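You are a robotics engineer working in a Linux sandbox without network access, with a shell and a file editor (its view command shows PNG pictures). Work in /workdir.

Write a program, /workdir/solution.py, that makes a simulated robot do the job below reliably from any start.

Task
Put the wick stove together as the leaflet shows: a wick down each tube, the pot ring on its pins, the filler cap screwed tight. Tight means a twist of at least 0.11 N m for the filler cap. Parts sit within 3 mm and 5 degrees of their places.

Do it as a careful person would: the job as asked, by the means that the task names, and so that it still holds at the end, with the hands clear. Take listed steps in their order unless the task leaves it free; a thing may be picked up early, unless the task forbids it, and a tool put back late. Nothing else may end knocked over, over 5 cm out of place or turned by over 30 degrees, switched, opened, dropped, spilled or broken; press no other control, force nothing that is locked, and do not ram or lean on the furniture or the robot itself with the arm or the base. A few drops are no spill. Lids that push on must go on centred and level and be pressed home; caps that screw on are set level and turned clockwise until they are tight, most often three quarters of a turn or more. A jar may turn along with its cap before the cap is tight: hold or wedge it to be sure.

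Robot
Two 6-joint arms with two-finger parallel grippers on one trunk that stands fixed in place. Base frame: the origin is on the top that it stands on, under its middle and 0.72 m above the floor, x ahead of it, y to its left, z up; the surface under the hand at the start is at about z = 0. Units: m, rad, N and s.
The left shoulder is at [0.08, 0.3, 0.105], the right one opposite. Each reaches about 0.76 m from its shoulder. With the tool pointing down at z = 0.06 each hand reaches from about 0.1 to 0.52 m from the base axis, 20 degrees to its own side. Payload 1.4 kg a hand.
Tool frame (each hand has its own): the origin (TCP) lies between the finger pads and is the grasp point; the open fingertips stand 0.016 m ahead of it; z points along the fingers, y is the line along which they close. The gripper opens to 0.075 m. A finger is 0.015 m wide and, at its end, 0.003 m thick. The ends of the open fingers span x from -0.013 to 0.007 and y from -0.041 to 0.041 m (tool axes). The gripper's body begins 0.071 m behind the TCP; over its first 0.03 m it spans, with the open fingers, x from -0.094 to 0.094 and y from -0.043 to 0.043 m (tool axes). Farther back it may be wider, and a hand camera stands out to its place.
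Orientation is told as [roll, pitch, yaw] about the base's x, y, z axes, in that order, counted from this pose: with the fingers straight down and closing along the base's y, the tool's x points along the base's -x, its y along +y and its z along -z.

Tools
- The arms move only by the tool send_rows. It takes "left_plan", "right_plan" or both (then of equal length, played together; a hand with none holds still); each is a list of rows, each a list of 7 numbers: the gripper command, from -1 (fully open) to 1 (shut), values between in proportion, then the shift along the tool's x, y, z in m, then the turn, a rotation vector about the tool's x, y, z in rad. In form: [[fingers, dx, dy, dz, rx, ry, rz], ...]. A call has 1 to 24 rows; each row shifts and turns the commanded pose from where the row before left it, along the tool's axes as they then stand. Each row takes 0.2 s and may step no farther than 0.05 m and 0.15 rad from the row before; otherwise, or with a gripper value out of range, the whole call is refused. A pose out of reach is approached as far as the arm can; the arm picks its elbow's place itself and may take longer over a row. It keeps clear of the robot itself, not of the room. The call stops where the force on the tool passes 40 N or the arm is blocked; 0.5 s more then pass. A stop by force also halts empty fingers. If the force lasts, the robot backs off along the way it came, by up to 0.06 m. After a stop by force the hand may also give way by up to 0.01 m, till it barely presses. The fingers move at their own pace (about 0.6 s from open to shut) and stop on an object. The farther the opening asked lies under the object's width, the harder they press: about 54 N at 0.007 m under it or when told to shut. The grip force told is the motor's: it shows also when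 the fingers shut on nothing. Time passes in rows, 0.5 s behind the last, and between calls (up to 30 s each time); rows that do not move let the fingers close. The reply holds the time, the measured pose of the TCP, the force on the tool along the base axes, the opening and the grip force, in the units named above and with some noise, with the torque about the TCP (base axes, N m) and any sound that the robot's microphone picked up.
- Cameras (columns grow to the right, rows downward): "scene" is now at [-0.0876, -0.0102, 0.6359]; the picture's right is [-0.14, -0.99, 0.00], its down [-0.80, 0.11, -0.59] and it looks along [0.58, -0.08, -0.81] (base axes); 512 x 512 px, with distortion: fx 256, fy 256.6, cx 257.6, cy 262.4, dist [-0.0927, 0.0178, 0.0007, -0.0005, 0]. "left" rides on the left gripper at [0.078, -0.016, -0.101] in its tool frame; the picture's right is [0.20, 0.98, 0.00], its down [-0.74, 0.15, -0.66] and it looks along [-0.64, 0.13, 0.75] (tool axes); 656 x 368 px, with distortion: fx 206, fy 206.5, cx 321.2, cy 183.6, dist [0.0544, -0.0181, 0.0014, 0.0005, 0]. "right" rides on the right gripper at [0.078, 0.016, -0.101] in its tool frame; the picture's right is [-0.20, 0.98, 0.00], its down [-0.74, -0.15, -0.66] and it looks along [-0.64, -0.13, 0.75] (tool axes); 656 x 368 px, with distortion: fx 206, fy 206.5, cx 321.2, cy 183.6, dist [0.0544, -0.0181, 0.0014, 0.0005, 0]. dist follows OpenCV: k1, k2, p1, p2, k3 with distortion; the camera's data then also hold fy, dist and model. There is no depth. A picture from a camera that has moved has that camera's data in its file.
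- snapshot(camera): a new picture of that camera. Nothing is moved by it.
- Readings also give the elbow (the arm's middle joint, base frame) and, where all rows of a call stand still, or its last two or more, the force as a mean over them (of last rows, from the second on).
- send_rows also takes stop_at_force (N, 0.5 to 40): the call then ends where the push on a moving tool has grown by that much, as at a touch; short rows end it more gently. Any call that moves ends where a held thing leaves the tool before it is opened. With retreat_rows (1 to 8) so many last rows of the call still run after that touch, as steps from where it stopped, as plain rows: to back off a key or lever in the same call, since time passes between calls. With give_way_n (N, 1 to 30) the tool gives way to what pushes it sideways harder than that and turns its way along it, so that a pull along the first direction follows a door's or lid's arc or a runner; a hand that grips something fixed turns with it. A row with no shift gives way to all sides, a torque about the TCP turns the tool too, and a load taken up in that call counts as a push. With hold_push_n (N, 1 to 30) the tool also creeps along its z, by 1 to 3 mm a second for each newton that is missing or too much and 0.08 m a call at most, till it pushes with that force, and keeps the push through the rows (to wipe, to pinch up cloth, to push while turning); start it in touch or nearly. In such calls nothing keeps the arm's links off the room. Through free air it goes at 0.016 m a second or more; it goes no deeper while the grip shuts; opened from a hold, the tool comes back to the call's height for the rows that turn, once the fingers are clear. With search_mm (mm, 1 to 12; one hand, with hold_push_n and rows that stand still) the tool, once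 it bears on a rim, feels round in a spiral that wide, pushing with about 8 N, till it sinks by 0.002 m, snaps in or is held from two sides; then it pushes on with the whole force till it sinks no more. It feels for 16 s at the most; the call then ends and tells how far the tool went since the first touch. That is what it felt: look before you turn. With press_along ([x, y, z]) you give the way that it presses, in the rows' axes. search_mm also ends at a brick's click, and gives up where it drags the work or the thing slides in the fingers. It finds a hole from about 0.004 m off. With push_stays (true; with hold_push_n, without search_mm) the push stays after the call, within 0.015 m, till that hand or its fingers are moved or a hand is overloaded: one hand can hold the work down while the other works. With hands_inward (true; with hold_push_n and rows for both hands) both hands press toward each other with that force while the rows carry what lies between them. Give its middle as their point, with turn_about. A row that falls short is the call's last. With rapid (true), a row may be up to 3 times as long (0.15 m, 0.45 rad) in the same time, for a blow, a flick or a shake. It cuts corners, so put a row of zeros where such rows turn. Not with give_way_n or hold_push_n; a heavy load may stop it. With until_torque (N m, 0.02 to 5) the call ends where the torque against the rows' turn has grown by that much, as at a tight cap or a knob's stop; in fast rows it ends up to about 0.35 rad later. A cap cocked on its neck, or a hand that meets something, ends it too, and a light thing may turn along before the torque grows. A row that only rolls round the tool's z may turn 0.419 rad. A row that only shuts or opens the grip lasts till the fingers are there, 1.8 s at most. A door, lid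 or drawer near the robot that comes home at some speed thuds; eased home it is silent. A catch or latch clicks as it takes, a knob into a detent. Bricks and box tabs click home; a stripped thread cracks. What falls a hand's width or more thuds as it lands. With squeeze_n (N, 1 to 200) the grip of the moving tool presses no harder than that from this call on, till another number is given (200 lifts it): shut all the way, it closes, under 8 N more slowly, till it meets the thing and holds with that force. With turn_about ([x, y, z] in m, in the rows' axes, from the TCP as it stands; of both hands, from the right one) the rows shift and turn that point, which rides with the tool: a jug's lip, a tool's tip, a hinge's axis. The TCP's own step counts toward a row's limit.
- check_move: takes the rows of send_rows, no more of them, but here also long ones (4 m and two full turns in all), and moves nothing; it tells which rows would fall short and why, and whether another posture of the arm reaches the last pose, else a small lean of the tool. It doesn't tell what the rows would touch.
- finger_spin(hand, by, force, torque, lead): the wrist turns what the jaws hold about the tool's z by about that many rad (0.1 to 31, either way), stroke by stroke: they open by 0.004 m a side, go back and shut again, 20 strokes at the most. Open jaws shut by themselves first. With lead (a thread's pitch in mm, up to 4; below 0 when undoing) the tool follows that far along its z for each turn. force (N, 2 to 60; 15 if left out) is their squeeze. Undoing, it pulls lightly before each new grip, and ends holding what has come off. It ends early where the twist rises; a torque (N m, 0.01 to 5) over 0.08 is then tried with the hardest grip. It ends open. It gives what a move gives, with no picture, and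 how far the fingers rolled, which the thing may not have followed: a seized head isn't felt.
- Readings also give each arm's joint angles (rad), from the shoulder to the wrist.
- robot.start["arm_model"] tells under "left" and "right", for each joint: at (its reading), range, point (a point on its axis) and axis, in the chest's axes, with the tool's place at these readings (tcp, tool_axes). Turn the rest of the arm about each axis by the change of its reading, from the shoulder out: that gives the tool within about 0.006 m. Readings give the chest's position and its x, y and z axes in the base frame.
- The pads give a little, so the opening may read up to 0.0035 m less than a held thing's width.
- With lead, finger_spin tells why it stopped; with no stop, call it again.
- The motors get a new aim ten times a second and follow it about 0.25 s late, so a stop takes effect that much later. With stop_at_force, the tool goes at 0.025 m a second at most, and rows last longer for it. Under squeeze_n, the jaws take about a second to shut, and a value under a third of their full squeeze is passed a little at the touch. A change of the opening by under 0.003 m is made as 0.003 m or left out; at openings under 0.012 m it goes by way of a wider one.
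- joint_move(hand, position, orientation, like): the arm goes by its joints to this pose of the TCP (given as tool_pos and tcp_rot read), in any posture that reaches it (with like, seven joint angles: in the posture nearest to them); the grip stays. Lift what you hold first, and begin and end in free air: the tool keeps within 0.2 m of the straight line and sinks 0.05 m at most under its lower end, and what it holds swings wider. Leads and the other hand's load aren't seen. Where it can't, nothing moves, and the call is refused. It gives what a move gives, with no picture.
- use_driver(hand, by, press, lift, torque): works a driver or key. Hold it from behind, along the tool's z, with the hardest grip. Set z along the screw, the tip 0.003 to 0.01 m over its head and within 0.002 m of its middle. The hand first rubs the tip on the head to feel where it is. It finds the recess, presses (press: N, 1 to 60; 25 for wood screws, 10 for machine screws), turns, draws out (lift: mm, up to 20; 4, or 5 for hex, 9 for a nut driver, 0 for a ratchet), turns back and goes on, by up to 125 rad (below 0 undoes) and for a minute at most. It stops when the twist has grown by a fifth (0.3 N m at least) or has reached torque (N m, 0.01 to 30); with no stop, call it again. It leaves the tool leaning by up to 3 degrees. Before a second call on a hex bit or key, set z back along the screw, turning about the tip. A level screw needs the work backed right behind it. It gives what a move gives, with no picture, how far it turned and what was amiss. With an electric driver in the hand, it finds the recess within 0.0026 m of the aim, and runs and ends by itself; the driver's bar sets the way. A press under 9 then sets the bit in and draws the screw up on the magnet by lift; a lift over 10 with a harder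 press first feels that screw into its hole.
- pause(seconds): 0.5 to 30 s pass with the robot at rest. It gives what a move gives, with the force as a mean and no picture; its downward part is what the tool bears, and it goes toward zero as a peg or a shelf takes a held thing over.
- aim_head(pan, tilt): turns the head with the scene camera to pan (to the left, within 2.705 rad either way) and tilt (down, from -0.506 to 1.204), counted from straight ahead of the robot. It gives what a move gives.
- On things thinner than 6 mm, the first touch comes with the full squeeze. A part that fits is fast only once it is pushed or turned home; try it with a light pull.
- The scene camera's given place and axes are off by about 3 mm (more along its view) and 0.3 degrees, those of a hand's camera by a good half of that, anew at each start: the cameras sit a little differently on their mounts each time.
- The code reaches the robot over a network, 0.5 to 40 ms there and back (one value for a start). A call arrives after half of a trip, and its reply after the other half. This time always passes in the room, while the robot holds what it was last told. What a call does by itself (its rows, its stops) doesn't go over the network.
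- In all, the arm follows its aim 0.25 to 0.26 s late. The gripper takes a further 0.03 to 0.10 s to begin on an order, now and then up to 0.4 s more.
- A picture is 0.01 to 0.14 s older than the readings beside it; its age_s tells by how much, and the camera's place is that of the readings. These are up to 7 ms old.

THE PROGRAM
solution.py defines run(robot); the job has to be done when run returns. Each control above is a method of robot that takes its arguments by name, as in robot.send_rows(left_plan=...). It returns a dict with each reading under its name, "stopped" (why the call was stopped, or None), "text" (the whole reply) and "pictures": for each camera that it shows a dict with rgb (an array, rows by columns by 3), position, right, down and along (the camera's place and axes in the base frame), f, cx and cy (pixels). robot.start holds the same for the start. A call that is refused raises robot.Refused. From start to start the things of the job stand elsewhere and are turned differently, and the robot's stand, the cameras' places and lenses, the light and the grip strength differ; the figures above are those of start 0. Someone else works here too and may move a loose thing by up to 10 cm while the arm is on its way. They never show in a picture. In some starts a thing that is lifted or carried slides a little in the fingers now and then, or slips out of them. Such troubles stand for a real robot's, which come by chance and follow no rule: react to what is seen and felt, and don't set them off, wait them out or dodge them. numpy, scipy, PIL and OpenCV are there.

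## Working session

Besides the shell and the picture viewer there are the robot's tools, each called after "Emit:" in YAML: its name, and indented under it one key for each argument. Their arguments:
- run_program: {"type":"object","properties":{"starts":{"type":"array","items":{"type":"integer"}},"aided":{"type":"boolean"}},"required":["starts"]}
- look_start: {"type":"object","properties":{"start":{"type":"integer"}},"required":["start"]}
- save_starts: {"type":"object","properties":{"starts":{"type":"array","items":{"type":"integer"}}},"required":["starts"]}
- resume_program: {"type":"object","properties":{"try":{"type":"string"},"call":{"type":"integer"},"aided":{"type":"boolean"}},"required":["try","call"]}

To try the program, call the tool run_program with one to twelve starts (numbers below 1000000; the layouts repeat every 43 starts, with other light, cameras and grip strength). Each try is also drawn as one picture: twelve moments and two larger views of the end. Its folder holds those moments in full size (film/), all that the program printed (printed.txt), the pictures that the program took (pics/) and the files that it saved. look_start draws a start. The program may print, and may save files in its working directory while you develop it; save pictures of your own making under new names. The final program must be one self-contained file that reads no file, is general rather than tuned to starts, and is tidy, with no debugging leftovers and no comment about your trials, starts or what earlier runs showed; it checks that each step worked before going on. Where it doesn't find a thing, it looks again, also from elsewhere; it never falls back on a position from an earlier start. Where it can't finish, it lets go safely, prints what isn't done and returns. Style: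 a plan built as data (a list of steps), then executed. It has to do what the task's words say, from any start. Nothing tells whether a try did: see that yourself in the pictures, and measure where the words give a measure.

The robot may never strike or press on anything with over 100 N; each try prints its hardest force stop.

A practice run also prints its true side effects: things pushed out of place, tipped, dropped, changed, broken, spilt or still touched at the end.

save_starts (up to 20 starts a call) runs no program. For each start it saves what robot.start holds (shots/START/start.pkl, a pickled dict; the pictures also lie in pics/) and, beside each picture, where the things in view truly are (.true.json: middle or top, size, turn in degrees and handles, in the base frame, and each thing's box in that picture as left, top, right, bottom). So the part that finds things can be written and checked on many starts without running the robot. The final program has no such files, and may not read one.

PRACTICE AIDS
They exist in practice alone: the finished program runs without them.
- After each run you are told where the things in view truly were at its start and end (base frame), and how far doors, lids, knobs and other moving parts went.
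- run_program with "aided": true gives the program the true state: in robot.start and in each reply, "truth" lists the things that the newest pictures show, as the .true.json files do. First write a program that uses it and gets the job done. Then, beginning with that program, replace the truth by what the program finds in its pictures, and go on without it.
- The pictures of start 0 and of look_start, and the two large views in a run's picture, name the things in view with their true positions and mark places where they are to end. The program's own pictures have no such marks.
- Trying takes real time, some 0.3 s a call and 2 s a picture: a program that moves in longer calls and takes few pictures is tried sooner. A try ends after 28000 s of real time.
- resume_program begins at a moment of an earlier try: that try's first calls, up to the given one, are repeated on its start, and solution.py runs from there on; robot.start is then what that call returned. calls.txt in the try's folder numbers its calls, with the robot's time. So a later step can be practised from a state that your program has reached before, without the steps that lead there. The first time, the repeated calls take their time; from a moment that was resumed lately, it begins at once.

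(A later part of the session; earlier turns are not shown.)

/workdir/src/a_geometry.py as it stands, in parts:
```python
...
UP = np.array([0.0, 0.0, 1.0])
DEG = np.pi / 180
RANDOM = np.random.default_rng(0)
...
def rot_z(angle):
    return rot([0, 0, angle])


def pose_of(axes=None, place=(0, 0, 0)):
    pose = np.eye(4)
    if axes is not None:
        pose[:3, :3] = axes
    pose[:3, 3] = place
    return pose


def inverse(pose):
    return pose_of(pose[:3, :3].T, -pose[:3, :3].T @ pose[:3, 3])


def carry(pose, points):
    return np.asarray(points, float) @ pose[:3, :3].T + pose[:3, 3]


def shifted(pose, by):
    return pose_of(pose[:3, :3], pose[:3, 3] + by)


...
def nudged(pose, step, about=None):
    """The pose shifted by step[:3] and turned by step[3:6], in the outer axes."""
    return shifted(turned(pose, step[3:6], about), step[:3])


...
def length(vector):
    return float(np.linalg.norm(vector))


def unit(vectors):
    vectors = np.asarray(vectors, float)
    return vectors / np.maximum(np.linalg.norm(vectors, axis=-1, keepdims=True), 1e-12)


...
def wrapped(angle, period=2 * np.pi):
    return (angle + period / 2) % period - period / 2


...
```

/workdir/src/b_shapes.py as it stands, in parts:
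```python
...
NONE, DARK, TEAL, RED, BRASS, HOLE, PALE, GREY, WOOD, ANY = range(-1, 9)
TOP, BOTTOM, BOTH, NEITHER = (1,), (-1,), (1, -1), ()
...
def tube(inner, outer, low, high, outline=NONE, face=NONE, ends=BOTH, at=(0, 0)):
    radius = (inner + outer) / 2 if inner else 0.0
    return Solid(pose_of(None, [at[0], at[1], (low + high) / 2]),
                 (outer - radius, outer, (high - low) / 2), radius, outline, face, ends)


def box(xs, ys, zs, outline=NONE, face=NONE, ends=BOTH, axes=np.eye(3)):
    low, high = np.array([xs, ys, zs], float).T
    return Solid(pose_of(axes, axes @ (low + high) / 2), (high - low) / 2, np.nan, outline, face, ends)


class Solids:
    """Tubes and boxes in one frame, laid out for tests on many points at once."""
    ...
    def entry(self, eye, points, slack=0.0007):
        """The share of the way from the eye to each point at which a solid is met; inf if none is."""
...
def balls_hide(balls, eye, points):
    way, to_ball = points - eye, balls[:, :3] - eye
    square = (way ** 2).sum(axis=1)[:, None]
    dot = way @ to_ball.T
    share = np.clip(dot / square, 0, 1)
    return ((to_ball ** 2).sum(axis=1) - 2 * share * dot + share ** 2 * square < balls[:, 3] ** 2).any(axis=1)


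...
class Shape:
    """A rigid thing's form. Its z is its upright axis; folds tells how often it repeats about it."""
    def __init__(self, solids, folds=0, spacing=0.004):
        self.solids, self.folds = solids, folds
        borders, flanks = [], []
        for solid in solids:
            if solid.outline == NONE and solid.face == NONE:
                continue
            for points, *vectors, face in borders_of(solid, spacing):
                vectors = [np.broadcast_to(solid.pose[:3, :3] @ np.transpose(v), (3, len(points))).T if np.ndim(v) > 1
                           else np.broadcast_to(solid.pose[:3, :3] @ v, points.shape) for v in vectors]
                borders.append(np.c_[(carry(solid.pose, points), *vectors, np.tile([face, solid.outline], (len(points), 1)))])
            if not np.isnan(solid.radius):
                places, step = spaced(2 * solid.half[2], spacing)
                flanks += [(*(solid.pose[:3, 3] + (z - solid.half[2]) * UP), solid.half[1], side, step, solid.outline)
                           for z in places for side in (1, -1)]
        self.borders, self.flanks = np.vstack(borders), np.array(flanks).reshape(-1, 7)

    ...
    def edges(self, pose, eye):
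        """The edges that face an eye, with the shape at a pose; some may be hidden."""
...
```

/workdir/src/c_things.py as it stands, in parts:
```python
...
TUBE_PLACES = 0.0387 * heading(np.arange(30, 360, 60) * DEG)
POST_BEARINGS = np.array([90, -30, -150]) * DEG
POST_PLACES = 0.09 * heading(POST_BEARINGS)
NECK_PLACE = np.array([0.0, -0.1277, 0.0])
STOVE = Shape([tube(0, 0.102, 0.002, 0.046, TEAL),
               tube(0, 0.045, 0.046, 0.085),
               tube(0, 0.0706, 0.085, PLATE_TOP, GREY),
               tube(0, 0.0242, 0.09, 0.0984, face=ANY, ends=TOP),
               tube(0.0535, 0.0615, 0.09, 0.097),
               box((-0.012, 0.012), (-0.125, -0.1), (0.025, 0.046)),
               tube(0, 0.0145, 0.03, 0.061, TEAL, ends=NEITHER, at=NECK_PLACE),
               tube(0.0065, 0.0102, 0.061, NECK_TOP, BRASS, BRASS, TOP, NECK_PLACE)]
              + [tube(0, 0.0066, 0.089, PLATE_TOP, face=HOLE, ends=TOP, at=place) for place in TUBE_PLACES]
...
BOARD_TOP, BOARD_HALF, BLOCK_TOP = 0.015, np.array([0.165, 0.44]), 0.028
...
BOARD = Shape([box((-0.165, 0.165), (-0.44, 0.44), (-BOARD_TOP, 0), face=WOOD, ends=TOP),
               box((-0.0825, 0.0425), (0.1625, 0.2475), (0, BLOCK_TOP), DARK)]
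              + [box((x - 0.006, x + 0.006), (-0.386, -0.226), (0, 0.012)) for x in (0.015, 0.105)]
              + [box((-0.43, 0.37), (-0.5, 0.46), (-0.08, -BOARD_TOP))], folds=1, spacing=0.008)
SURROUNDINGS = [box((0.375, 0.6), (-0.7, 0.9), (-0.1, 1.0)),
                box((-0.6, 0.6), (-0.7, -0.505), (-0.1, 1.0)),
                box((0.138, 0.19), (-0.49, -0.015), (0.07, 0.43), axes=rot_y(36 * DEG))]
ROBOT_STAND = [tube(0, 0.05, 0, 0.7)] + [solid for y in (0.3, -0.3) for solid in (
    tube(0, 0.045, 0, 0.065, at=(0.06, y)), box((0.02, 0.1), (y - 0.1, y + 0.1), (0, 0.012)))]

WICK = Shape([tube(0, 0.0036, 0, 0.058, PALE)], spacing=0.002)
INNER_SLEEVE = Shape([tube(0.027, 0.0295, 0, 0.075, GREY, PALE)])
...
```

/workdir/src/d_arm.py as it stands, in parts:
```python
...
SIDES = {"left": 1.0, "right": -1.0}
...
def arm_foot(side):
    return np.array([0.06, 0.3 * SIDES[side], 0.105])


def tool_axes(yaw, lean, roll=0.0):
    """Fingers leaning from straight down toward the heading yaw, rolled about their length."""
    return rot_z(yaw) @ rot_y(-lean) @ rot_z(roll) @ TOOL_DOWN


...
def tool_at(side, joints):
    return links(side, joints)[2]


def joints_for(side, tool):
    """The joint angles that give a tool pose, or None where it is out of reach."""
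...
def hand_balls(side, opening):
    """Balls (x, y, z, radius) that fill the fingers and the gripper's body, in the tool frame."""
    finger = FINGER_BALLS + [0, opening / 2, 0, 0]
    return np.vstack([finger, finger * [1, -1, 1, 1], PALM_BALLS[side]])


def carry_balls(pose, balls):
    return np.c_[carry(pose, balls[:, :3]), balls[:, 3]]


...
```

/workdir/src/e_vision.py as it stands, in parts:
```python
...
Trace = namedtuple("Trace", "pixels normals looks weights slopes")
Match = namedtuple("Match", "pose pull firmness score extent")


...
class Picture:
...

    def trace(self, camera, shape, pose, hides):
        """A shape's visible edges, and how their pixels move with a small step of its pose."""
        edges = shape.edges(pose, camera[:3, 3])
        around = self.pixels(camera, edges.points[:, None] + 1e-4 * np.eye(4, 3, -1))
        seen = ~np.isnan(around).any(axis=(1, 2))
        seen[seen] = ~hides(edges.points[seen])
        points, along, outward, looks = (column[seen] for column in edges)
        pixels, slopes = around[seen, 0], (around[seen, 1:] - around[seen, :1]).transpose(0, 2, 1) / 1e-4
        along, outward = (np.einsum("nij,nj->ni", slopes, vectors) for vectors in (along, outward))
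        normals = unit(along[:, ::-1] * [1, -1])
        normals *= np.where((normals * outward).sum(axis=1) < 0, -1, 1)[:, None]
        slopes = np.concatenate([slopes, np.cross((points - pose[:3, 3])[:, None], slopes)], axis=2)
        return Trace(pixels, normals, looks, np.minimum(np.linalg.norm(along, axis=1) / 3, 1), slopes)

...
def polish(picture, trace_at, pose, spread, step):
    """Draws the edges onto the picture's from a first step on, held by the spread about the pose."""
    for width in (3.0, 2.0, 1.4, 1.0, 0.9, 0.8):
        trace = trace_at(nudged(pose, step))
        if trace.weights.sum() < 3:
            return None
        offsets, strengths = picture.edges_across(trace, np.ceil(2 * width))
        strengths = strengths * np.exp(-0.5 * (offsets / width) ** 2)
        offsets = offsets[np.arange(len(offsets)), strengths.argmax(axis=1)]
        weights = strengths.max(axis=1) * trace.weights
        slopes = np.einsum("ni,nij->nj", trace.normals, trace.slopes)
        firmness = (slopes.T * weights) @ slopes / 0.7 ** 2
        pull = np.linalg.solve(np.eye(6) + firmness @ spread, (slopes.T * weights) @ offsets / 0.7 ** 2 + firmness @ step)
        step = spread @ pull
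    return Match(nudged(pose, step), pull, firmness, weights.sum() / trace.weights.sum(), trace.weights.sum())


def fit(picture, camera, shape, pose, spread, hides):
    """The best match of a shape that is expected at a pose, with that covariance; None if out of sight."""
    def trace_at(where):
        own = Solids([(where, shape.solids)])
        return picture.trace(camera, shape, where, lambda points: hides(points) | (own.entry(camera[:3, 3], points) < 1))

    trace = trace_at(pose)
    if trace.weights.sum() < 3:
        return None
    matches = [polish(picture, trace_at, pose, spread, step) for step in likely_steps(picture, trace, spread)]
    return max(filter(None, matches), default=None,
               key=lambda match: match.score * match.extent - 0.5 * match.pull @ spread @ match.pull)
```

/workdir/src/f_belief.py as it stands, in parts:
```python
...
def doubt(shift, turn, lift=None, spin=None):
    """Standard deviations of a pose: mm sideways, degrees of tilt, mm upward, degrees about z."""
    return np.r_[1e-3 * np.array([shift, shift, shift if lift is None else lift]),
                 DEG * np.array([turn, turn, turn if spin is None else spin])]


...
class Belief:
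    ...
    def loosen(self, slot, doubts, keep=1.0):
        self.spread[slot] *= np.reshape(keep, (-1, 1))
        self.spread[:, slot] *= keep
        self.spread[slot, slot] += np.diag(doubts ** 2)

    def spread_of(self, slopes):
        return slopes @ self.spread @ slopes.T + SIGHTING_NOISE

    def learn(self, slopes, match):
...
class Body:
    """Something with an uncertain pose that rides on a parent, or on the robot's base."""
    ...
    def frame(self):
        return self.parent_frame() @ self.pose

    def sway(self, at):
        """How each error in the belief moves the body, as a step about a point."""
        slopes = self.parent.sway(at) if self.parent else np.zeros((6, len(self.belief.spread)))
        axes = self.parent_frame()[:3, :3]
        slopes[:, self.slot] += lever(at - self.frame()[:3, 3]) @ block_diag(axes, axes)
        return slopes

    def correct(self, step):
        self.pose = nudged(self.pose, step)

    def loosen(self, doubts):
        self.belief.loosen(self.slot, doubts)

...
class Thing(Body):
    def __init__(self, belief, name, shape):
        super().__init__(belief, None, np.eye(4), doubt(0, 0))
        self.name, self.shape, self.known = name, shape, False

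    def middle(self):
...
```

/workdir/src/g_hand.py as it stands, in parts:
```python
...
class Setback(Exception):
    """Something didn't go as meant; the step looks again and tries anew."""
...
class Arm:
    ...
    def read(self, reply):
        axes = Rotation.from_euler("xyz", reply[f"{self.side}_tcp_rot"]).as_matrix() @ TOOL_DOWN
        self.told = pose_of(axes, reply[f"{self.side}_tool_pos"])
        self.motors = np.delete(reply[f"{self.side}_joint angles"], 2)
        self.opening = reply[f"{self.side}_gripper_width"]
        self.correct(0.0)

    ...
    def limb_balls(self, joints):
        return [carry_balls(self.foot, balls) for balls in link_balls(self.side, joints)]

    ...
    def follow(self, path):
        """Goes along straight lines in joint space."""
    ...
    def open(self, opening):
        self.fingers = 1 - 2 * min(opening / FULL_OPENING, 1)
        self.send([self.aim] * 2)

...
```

View /workdir/view/a.png

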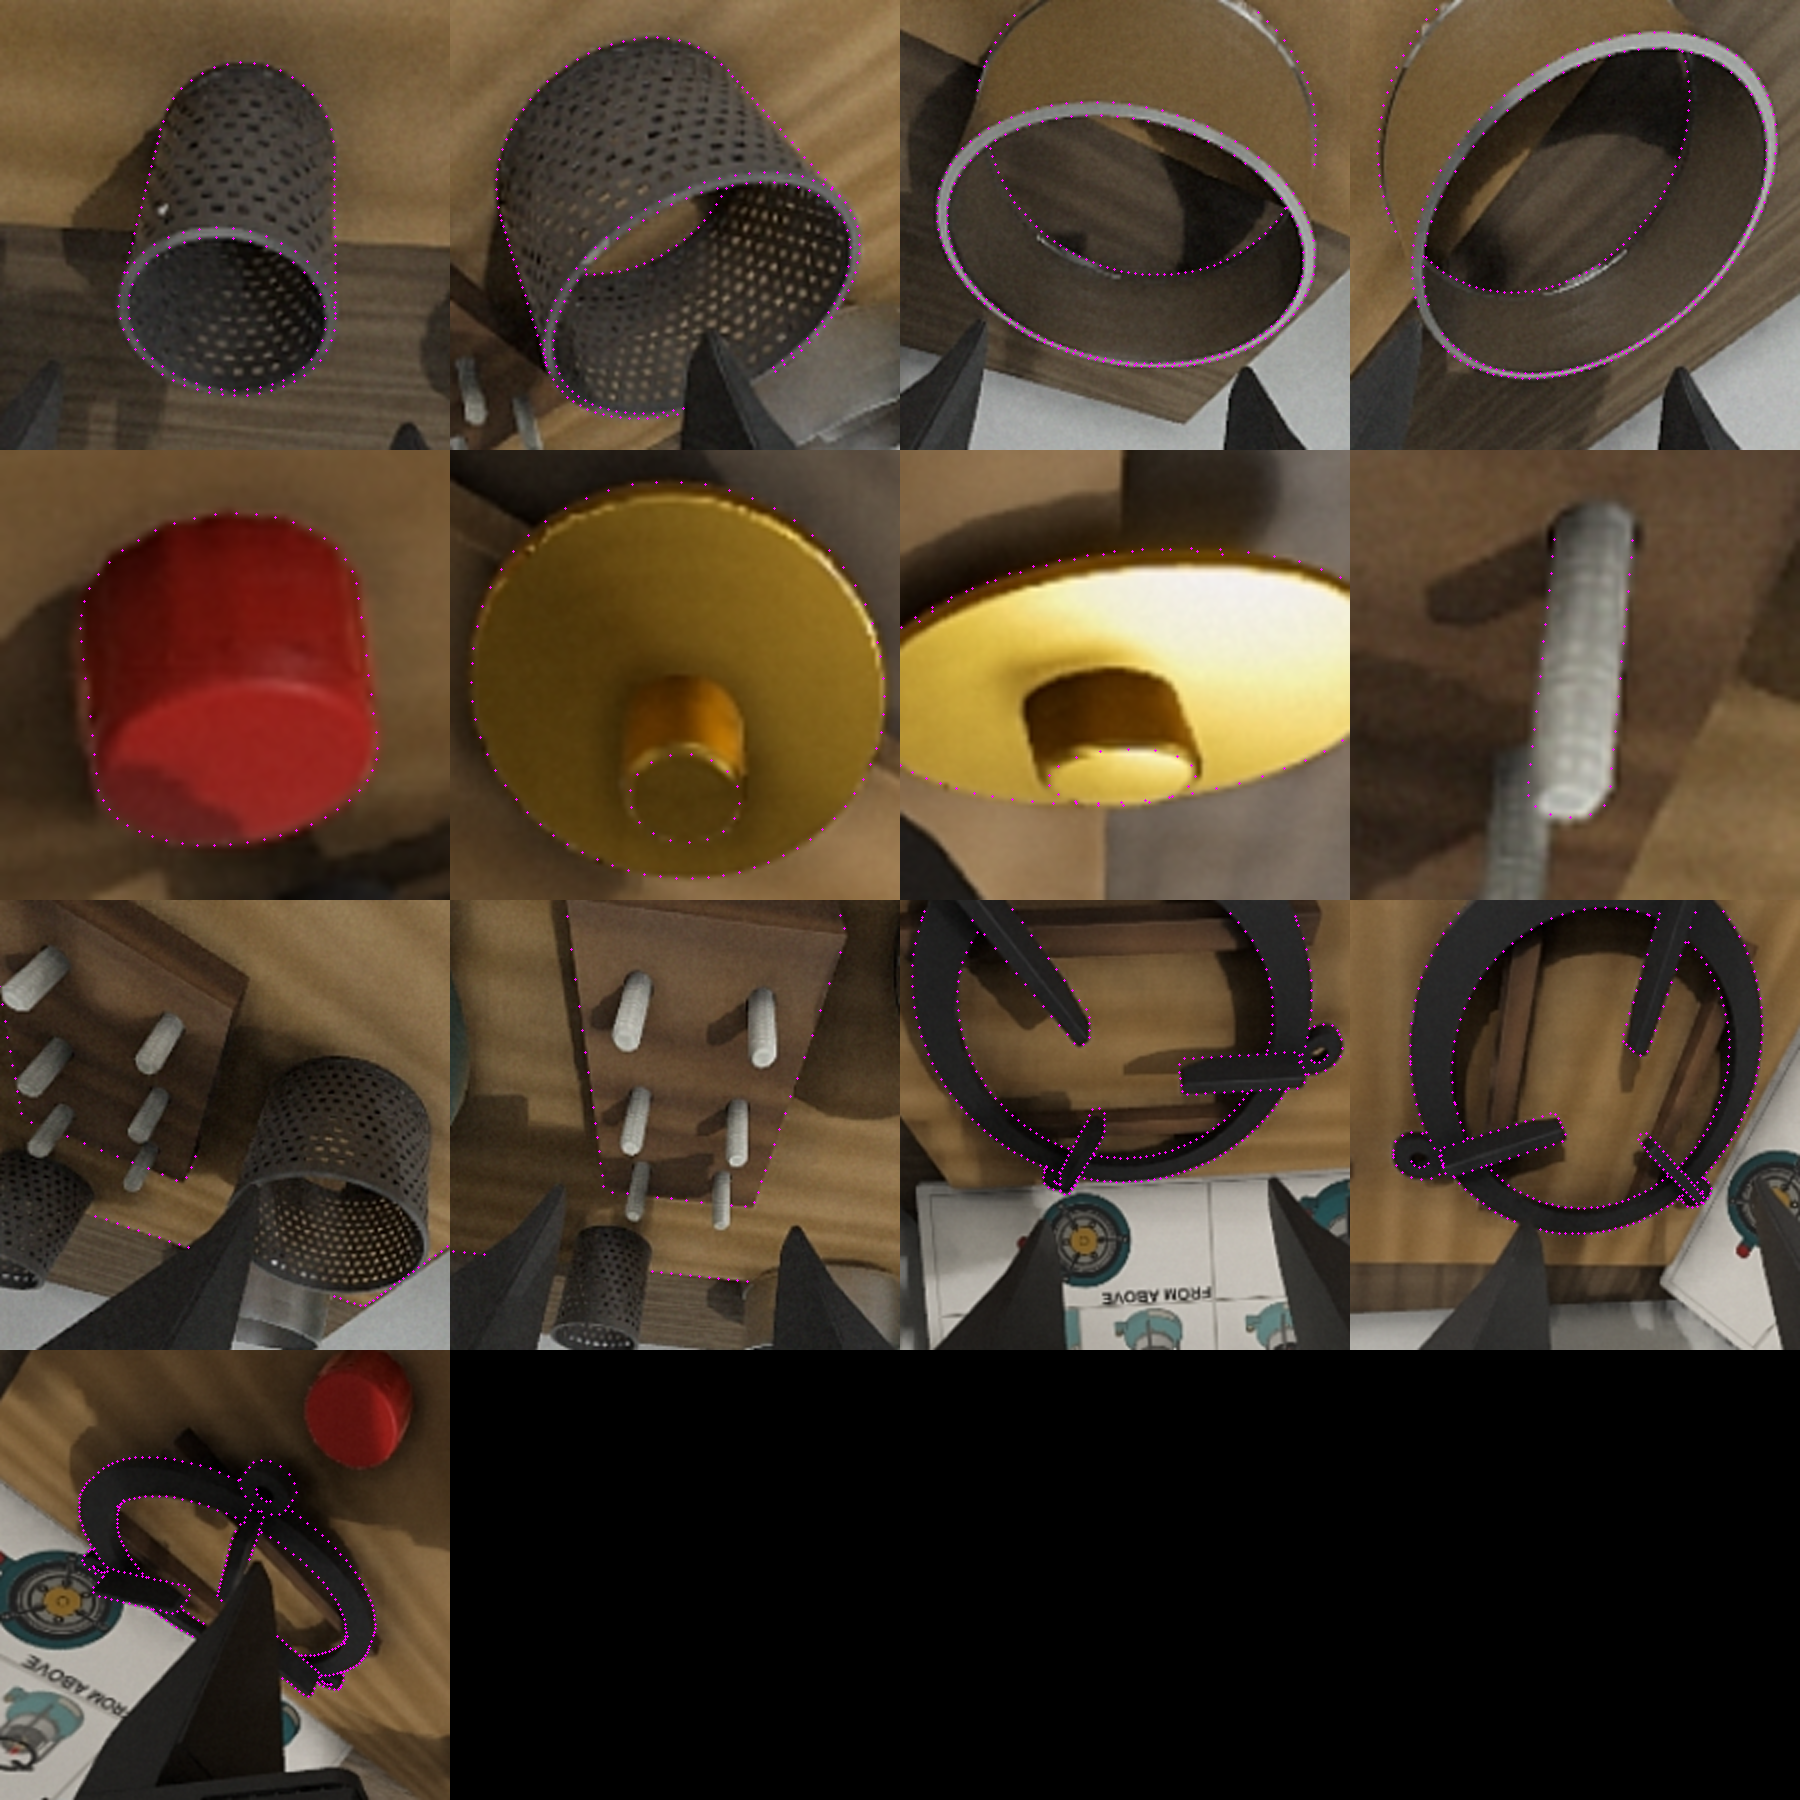

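```bash
cd /workdir; python3 - <<'EOF'
s=open('src/c_things.py').read()
s=s[:s.index('WICK = Shape')]
s=s.replace("box((-0.0825, 0.0425), (0.1625, 0.2475), (0, BLOCK_TOP), DARK)","box((-0.08, 0.04), (0.165, 0.245), (0, BLOCK_TOP), DARK, ends=TOP)")
s=s.replace('''               box((-0.012, 0.012), (-0.125, -0.1), (0.025, 0.046)),
               tube(0, 0.0145, 0.03, 0.061, TEAL, ends=NEITHER, at=NECK_PLACE),
''','''               box((-0.012, 0.012), (-0.125, -0.1), (0.02, 0.046)),
               tube(0, 0.0145, 0.025, 0.061, TEAL, ends=NEITHER, at=NECK_PLACE),
''')
s+='''WICK = Shape([tube(0, 0.0039, 0, 0.058, PALE, PALE)], spacing=0.002)
INNER_SLEEVE = Shape([tube(0.0267, 0.0293, 0, 0.0754, GREY, PALE)])
OUTER_SLEEVE = Shape([tube(0.048, 0.0508, 0, 0.0802, GREY, PALE)])
SHIELD = Shape([tube(0.0639, 0.0671, 0, 0.055, NONE, PALE)])
SPREADER = Shape([tube(0, 0.0257, 0, 0.0055, BRASS, ends=BOTTOM),
                  tube(0, 0.031, 0.0055, 0.0092, BRASS),
                  tube(0, 0.0085, 0.0092, 0.0247, ANY, ends=TOP)], spacing=0.003)
CAP = Shape([tube(0, 0.0149, 0, 0.017, RED)], spacing=0.002)
POT_RING = Shape([tube(0.068, 0.082, 0, 0.007, DARK)]
                 + [tube(0.0045, 0.0097, 0, 0.007, DARK, at=place) for place in POST_PLACES]
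                 + [box((0.0264, 0.0797), (-0.0026, 0.0026), (0.007, 0.0238), DARK, axes=rot_z(bearing))
                    for bearing in POST_BEARINGS], folds=3)

# A grip closes along the part's y on a point, which lies `ahead` of the TCP toward the fingertips.
# The hand may lean by any of the leans; spin turns the whole grip about the part's axis.
Grip = namedtuple("Grip", "point width opening leans ahead spin cost", defaults=(0.008, 0.0, 0.0))
FROM_ABOVE = np.arange(-20, 61, 10) * DEG
ALL_ROUND = np.r_[FROM_ABOVE, np.arange(80, 330, 20) * DEG]


def wall_grips(shape):
    wall = shape.solids[0]
    return [Grip((0, side * wall.radius, 2 * wall.half[2] - 0.011), 2 * wall.half[0], 0.018, FROM_ABOVE, 0.004)
            for side in (1, -1)]


# A kind of part: how it looks, how it is gripped and with what force.
Kind = namedtuple("Kind", "shape grips squeeze")
KINDS = {
    "wick": Kind(WICK, [Grip((0, 0, 0.052), 0.0078, 0.02, ALL_ROUND)], 20),
    "inner sleeve": Kind(INNER_SLEEVE, [Grip((0, 0, 0.062), 0.0586, 0.075, ALL_ROUND)], 25),
    "flame spreader": Kind(SPREADER, [Grip((0, 0, 0.02), 0.018, 0.034, FROM_ABOVE, 0.011)], 30),
    "wind shield": Kind(SHIELD, wall_grips(SHIELD), 50),
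    "outer sleeve": Kind(OUTER_SLEEVE, wall_grips(OUTER_SLEEVE), 50),
    "pot ring": Kind(POT_RING, [Grip((side * 0.04, 0, 0.015), 0.0052, 0.02, FROM_ABOVE, 0.004, spin)
                                for side, spin in ((1, np.pi / 2), (-1, -np.pi / 2))], 50),
    "filler cap": Kind(CAP, [Grip((0, 0, 0.011), 0.03, 0.046, ALL_ROUND, 0.011)], 30),
}
'''
open('src/c_things.py','w').write(s)
s=open('src/f_belief.py').read()
s=s.replace('''    def __init__(self, belief, name, shape):
        super().__init__(belief, None, np.eye(4), doubt(0, 0))
        self.name, self.shape, self.known = name, shape, False
''','''    def __init__(self, belief, name, shape, kind=None):
        super().__init__(belief, None, np.eye(4), doubt(0, 0))
        self.name, self.shape, self.kind, self.known = name, shape, kind, False
''')
open('src/f_belief.py','w').write(s)
s=open('src/e_vision.py').read()
s=s.replace('''Match = namedtuple("Match", "pose pull firmness score extent")
''','''Match = namedtuple("Match", "pose pull firmness score extent evidence")
CHANCE_SCORE = 0.3
''')
s=s.replace('''    return Match(nudged(pose, step), pull, firmness, weights.sum() / trace.weights.sum(), trace.weights.sum())
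''','''    extent = trace.weights.sum()
    return Match(nudged(pose, step), pull, firmness, weights.sum() / extent, extent,
                 weights.sum() - CHANCE_SCORE * extent - 0.25 * pull @ step)
''')
s=s.replace('''    return max(filter(None, matches), default=None,
               key=lambda match: match.score * match.extent - 0.5 * match.pull @ spread @ match.pull)
''','''    return max(filter(None, matches), default=None, key=lambda match: match.evidence)
''')
s=s.replace('''        own = Solids([(where, shape.solids)])
        return picture.trace(camera, shape, where, lambda points: hides(points) | (own.entry(camera[:3, 3], points) < 1))
''','''        return picture.trace(camera, shape, where, hides)
''')
s=s.replace('''        seen[seen] = ~hides(edges.points[seen])
''','''        seen[seen] = shape.body.entry(carry(inverse(pose), camera[:3, 3]), carry(inverse(pose), edges.points[seen])) > 1
        if hides:
            seen[seen] = ~hides(edges.points[seen])
''').replace("def trace(self, camera, shape, pose, hides):","def trace(self, camera, shape, pose, hides=None):")
open('src/e_vision.py','w').write(s)
s=open('src/b_shapes.py').read()
s=s.replace("        self.solids, self.folds = solids, folds\n","        self.solids, self.folds = solids, folds\n        self.body = Solids([(np.eye(4), solids)])\n")
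open('src/b_shapes.py','w').write(s)
EOF
cat > src/h_bench.py <<'EOF'
# ======================================================================================
# The bench: all that is known of the scene, and the looks that keep it up to date.
# ======================================================================================

GOOD_SCORE = 0.38
SLID_IN_HAND, SHIFTED, PUSHED = doubt(5, 12), doubt(10, 6, 4), doubt(8, 0, 0, 5)


class Bench:
    def __init__(self, robot):
        self.robot, self.belief = robot, Belief()
        self.arms = [Arm(robot, self.belief, side) for side in SIDES]
        self.first_picture = Picture(robot.start["pictures"]["scene"])
        self.head = Body(self.belief, None, self.first_picture.told, doubt(3.5, 0.35))
        self.board, self.stove = Thing(self.belief, "board", BOARD), Thing(self.belief, "stove", STOVE)
        self.parts = [Thing(self.belief, name, kind.shape, kind)
                      for name, kind in KINDS.items() for _ in range(len(TUBE_PLACES) if name == "wick" else 1)]

    def other(self, arm):
        return self.arms[arm is self.arms[0]]

    def things(self, but=()):
        return [thing for thing in (self.stove, self.board, *self.parts) if thing.known and thing not in but]

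    def solids(self, but=(), extra=()):
        return Solids([(thing.frame(), thing.shape.solids) for thing in self.things(but)]
                      + [(np.eye(4), ROBOT_STAND[1:]), *extra])

    def screen(self, eye, thing, balls=None):
        """A test for the points that the arms or other things hide from an eye."""
        balls = np.vstack([arm.balls() for arm in self.arms]) if balls is None else balls
        balls = balls[np.linalg.norm(balls[:, :3] - eye, axis=1) > balls[:, 3] + 0.015] + [0, 0, 0, 0.0015]
        solids = self.solids([thing])
        return lambda points: (solids.entry(eye, points) < 1) | balls_hide(balls, eye, points)

    def shoot(self, camera):
        name = "scene" if camera is self.head else camera.parent.side
        picture = Picture(self.robot.snapshot(camera=name)["pictures"][name])
        if camera is not self.head:
            camera.parent.told = picture.told @ inverse(camera.parent.mount)
            camera.parent.correct(0.0)
        return picture

    def slopes(self, camera, thing):
        origin = thing.frame()[:3, 3]
        return thing.sway(origin) - camera.sway(origin)

    def sight(self, picture, camera, thing, slack=None):
        """Matches a thing and learns from it: True if it is there, False if not, None if it is out of sight.

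        With a slack, the thing may have moved by about that much since it was last seen."""
        view, slopes = camera.frame(), self.slopes(camera, thing)
        hides = self.screen(view[:3, 3], thing)
        match = fit(picture, view, thing.shape, thing.frame(), self.belief.spread_of(slopes), hides)
        if match is None:
            return None
        if slack is not None:
            own = slopes[:, thing.slot] * slack
            moved = fit(picture, view, thing.shape, thing.frame(), self.belief.spread_of(slopes) + own @ own.T, hides)
            if moved and moved.score > max(GOOD_SCORE, match.score + 0.08) and moved.evidence > match.evidence + 2:
                thing.loosen(slack)
                match = moved
        if match.score < GOOD_SCORE:
            return False
        self.belief.learn(slopes, match)
        return True

    def look(self, camera, part=None):
        """Takes a picture, learns from the stove, the board and a part in it, and tells if the part was seen."""
        picture = self.shoot(camera)
        self.stove.loosen(doubt(0.1, 0, 0, 0.05))
        self.sight(picture, camera, self.stove, PUSHED)
        self.sight(picture, camera, self.board)
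        if part:
            return self.sight(picture, camera, part, SLID_IN_HAND if part.parent in self.arms else SHIFTED)
        return None
EOF
cat > src/i_planning.py <<'EOF'
# ======================================================================================
# Planning: free ways for the arms, places to look from, and holds on the parts.
# ======================================================================================

TRAVEL_MARGIN, LIMB_MARGIN, TALLEST_LOOSE_PART = 0.014, 0.008, 0.1


def ball_clearance(balls, others):
    squares = (balls[:, :3] ** 2).sum(axis=1)[:, None] + (others[:, :3] ** 2).sum(axis=1) - 2 * balls[:, :3] @ others[:, :3].T
    return (np.sqrt(np.maximum(squares, 0)) - balls[:, 3:] - others[:, 3]).min()


class Room:
    """What one arm has to keep clear of. Unless told otherwise, that includes the other arm as it stands."""

    def __init__(self, bench, arm, but=(), balls=None):
        fixed = [(bench.board.frame(), SURROUNDINGS), (np.eye(4), ROBOT_STAND[:1])]
        if not all(part.known for part in bench.parts):
            fixed.append((bench.board.frame(), [box((-0.27, 0.37), (-0.5, 0.46), (0, TALLEST_LOOSE_PART))]))
        self.arm, self.solids = arm, bench.solids([arm.load, *but], fixed)
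        self.balls = (bench.other(arm).balls() if balls is None else balls) + [0, 0, 0, LIMB_MARGIN]

    def clearance(self, joints, opening=None, load=None):
        arm, tool = self.arm, self.arm.tool_at(joints)
        hand = carry_balls(tool, hand_balls(arm.side, opening or arm.opening))
        if load:
            hand = np.r_[hand, np.insert(carry(tool @ load.pose, load.shape.hull), 3, 0.001, axis=1)]
        upper, fore = arm.limb_balls(joints)
        balls = np.r_[hand, np.r_[upper[3:], fore] + [0, 0, 0, LIMB_MARGIN]]
        least = min((self.solids.distance(balls[:, :3]) - balls[:, 3]).min(), ball_clearance(hand, upper))
        return min(least, ball_clearance(balls, self.balls)) if len(self.balls) else least

    def is_free(self, start, end, margin):
        speed = np.abs(end - start) @ [0.55, 0.55, 0.5, 0.3, 0.25, 0.2] + 1e-9
        share = 0.0
        while True:
            spare = self.clearance(start + min(share, 1) * (end - start), load=self.arm.load) - margin
            if spare < 0 or share >= 1:
                return spare >= 0
            share += (spare + margin / 2 + 0.004) / speed

    def way_to(self, goal):
        """Corners of a free way in joint space: two random trees grow till they meet, then it is cut short."""
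        start = self.arm.joints
        ends = min(self.clearance(joints, load=self.arm.load) for joints in (start, goal))
        margin = min(TRAVEL_MARGIN, ends - 0.002)
        if self.is_free(start, goal, margin):
            return [goal]
        trees = [[[start]], [[goal]]]
        for turn in range(1200):
            grown, met = trees[turn % 2], trees[1 - turn % 2]
            aim = start + RANDOM.random() * (goal - start) + RANDOM.normal(size=6) * RANDOM.uniform(0.1, 0.7)
            branch = min(grown, key=lambda way: length(way[-1] - aim))
            tip = branch[-1] + (aim - branch[-1]) * min(1, RANDOM.uniform(0.15, 0.8) / length(aim - branch[-1]))
            if self.arm.room(tip) < 0.03 or not self.is_free(tip, branch[-1], margin):
                continue
            grown.append(branch + [tip])
            other = min(met, key=lambda way: length(way[-1] - tip))
            if self.is_free(tip, other[-1], margin):
                way = grown[-1] + other[::-1]
                return self.cut_short(way[::-1] if turn % 2 else way, margin)
        raise Setback(f"the {self.arm.side} arm has no free way")

    def cut_short(self, way, margin):
        for _ in range(2):
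            way = [joints for pair in zip(way, way[1:]) for joints in np.linspace(*pair, 3, endpoint=False)] + way[-1:]
            short, at = way[:1], 0
            while at < len(way) - 1:
                at = next((to for to in range(len(way) - 1, at + 1, -1) if self.is_free(way[at], way[to], margin)), at + 1)
                short.append(way[at])
            way = short[::-1]
        return way[1:]


def travel(bench, arm, joints):
    arm.follow(Room(bench, arm).way_to(joints))


def bearing_from(arm, point):
    dx, dy, _ = point - arm_foot(arm.side)
    return np.arctan2(dy, dx)


def in_view(camera, points):
    """Which points lie well within a hand camera's picture."""
    x, y, z = carry(inverse(camera), points).T
    return (np.abs(x) < 1.25 * z) & (np.abs(y) < 0.8 * z)


def viewpoint(bench, arm, points, near=0.17, balls=None, unlike=(), but=None):
    """Joints from which the arm's camera sees the points well, and not along the directions in unlike.

    The balls stand for the other arm, wherever it is going to be."""
    room, centre, choices = Room(bench, arm, balls=balls), points.mean(axis=0), []
    solids, points = bench.solids([but]), points[:: max(1, len(points) // 24)]
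    for _ in range(3000):
        axes = tool_axes(bearing_from(arm, centre) + RANDOM.uniform(-1.4, 1.4), RANDOM.uniform(-0.2, 1.3), RANDOM.uniform(-1.9, 1.9))
        ray = axes @ arm.camera.pose[:3, :3] @ unit([RANDOM.uniform(-0.8, 0.8), RANDOM.uniform(-0.55, -0.1), 1])
        distance = near * RANDOM.uniform(1, 1.9)
        tool = pose_of(axes, centre - distance * ray - axes @ arm.camera.pose[:3, 3])
        joints = arm.joints_for(tool, 0.06)
        if joints is None or room.clearance(joints) < 0.025:
            continue
        camera = tool @ arm.camera.pose
        fingers = carry_balls(tool, hand_balls(arm.side, arm.opening)[:-6])
        hidden = balls_hide(np.r_[fingers, room.balls - [0, 0, 0, LIMB_MARGIN]], camera[:3, 3], points)
        seen = in_view(camera, points) & ~hidden & (solids.entry(camera[:3, 3], points) > 1)
        alike = max((ray @ other for other in unlike), default=0)
        choices.append((3 * (1 - seen.mean()) + distance / near + 2 * max(alike, 0.3) + abs(ray[2] + 0.7)
                        + 0.15 * length(joints - arm.joints), joints))
        if len(choices) == 60:
            break
    return min(choices, key=lambda choice: choice[0], default=(np.inf, None))


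Hold = namedtuple("Hold", "pose grip cost")
Stance = namedtuple("Stance", "cost tool")
NO_STANCE = Stance(np.inf, None)
NATURAL_LEAN = 22 * DEG
NO_BALLS = np.zeros((0, 4))


def holds_on(arm, part):
    """The tool poses, in the part's frame, at which the open hand can take it."""
    for grip in part.kind.grips:
        balls = hand_balls(arm.side, grip.opening)
        for lean in grip.leans:
            axes = tool_axes(0, lean)
            pose = pose_of(rot_z(grip.spin)) @ pose_of(axes, grip.point - grip.ahead * axes[:, 2])
            if (part.shape.body.distance(carry(pose, balls[:, :3])) - balls[:, 3]).min() > 0.002:
                yield Hold(pose, grip, grip.cost + 0.5 * abs(wrapped(lean - NATURAL_LEAN)))


def way_out(tool):
    """Upward, as nearly as the flats of the fingers allow."""
    return unit(UP - tool[:3, 1] * tool[2, 1])


def best_stance(room, frame, shape, hold, opening, rise):
    """The best tool pose for a hold on a part at a frame, among those that the part's symmetry allows."""
    best, arm = NO_STANCE, room.arm
    heights = np.linspace(0, rise, 2 + int(rise / 0.035))
    for spin in np.linspace(0, 2 * np.pi, shape.folds or 30, endpoint=False):
        tool = frame @ pose_of(rot_z(spin)) @ hold
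        if abs(tool[2, 1]) > 0.75:
            continue
        ways = [arm.joints_for(shifted(tool, height * way_out(tool)), 0.05) for height in (0, rise)]
        if any(joints is None for joints in ways):
            continue
        cost = 0.06 / min(min(map(arm.room, ways)), 0.35) + 0.1 * abs(ways[0][5]) + 0.3 * abs(ways[0][4] - np.pi / 2)
        for height in heights:
            joints = arm.joints_for(shifted(tool, height * way_out(tool))) if cost < best.cost else None
            clearance = -1 if joints is None else room.clearance(joints, opening)
            cost += 0.012 / len(heights) / min(clearance, 0.025) if clearance > 0.0015 else np.inf
        if cost < best.cost:
            best = Stance(cost, tool)
    return best
EOF
```

```text
(no output)
```

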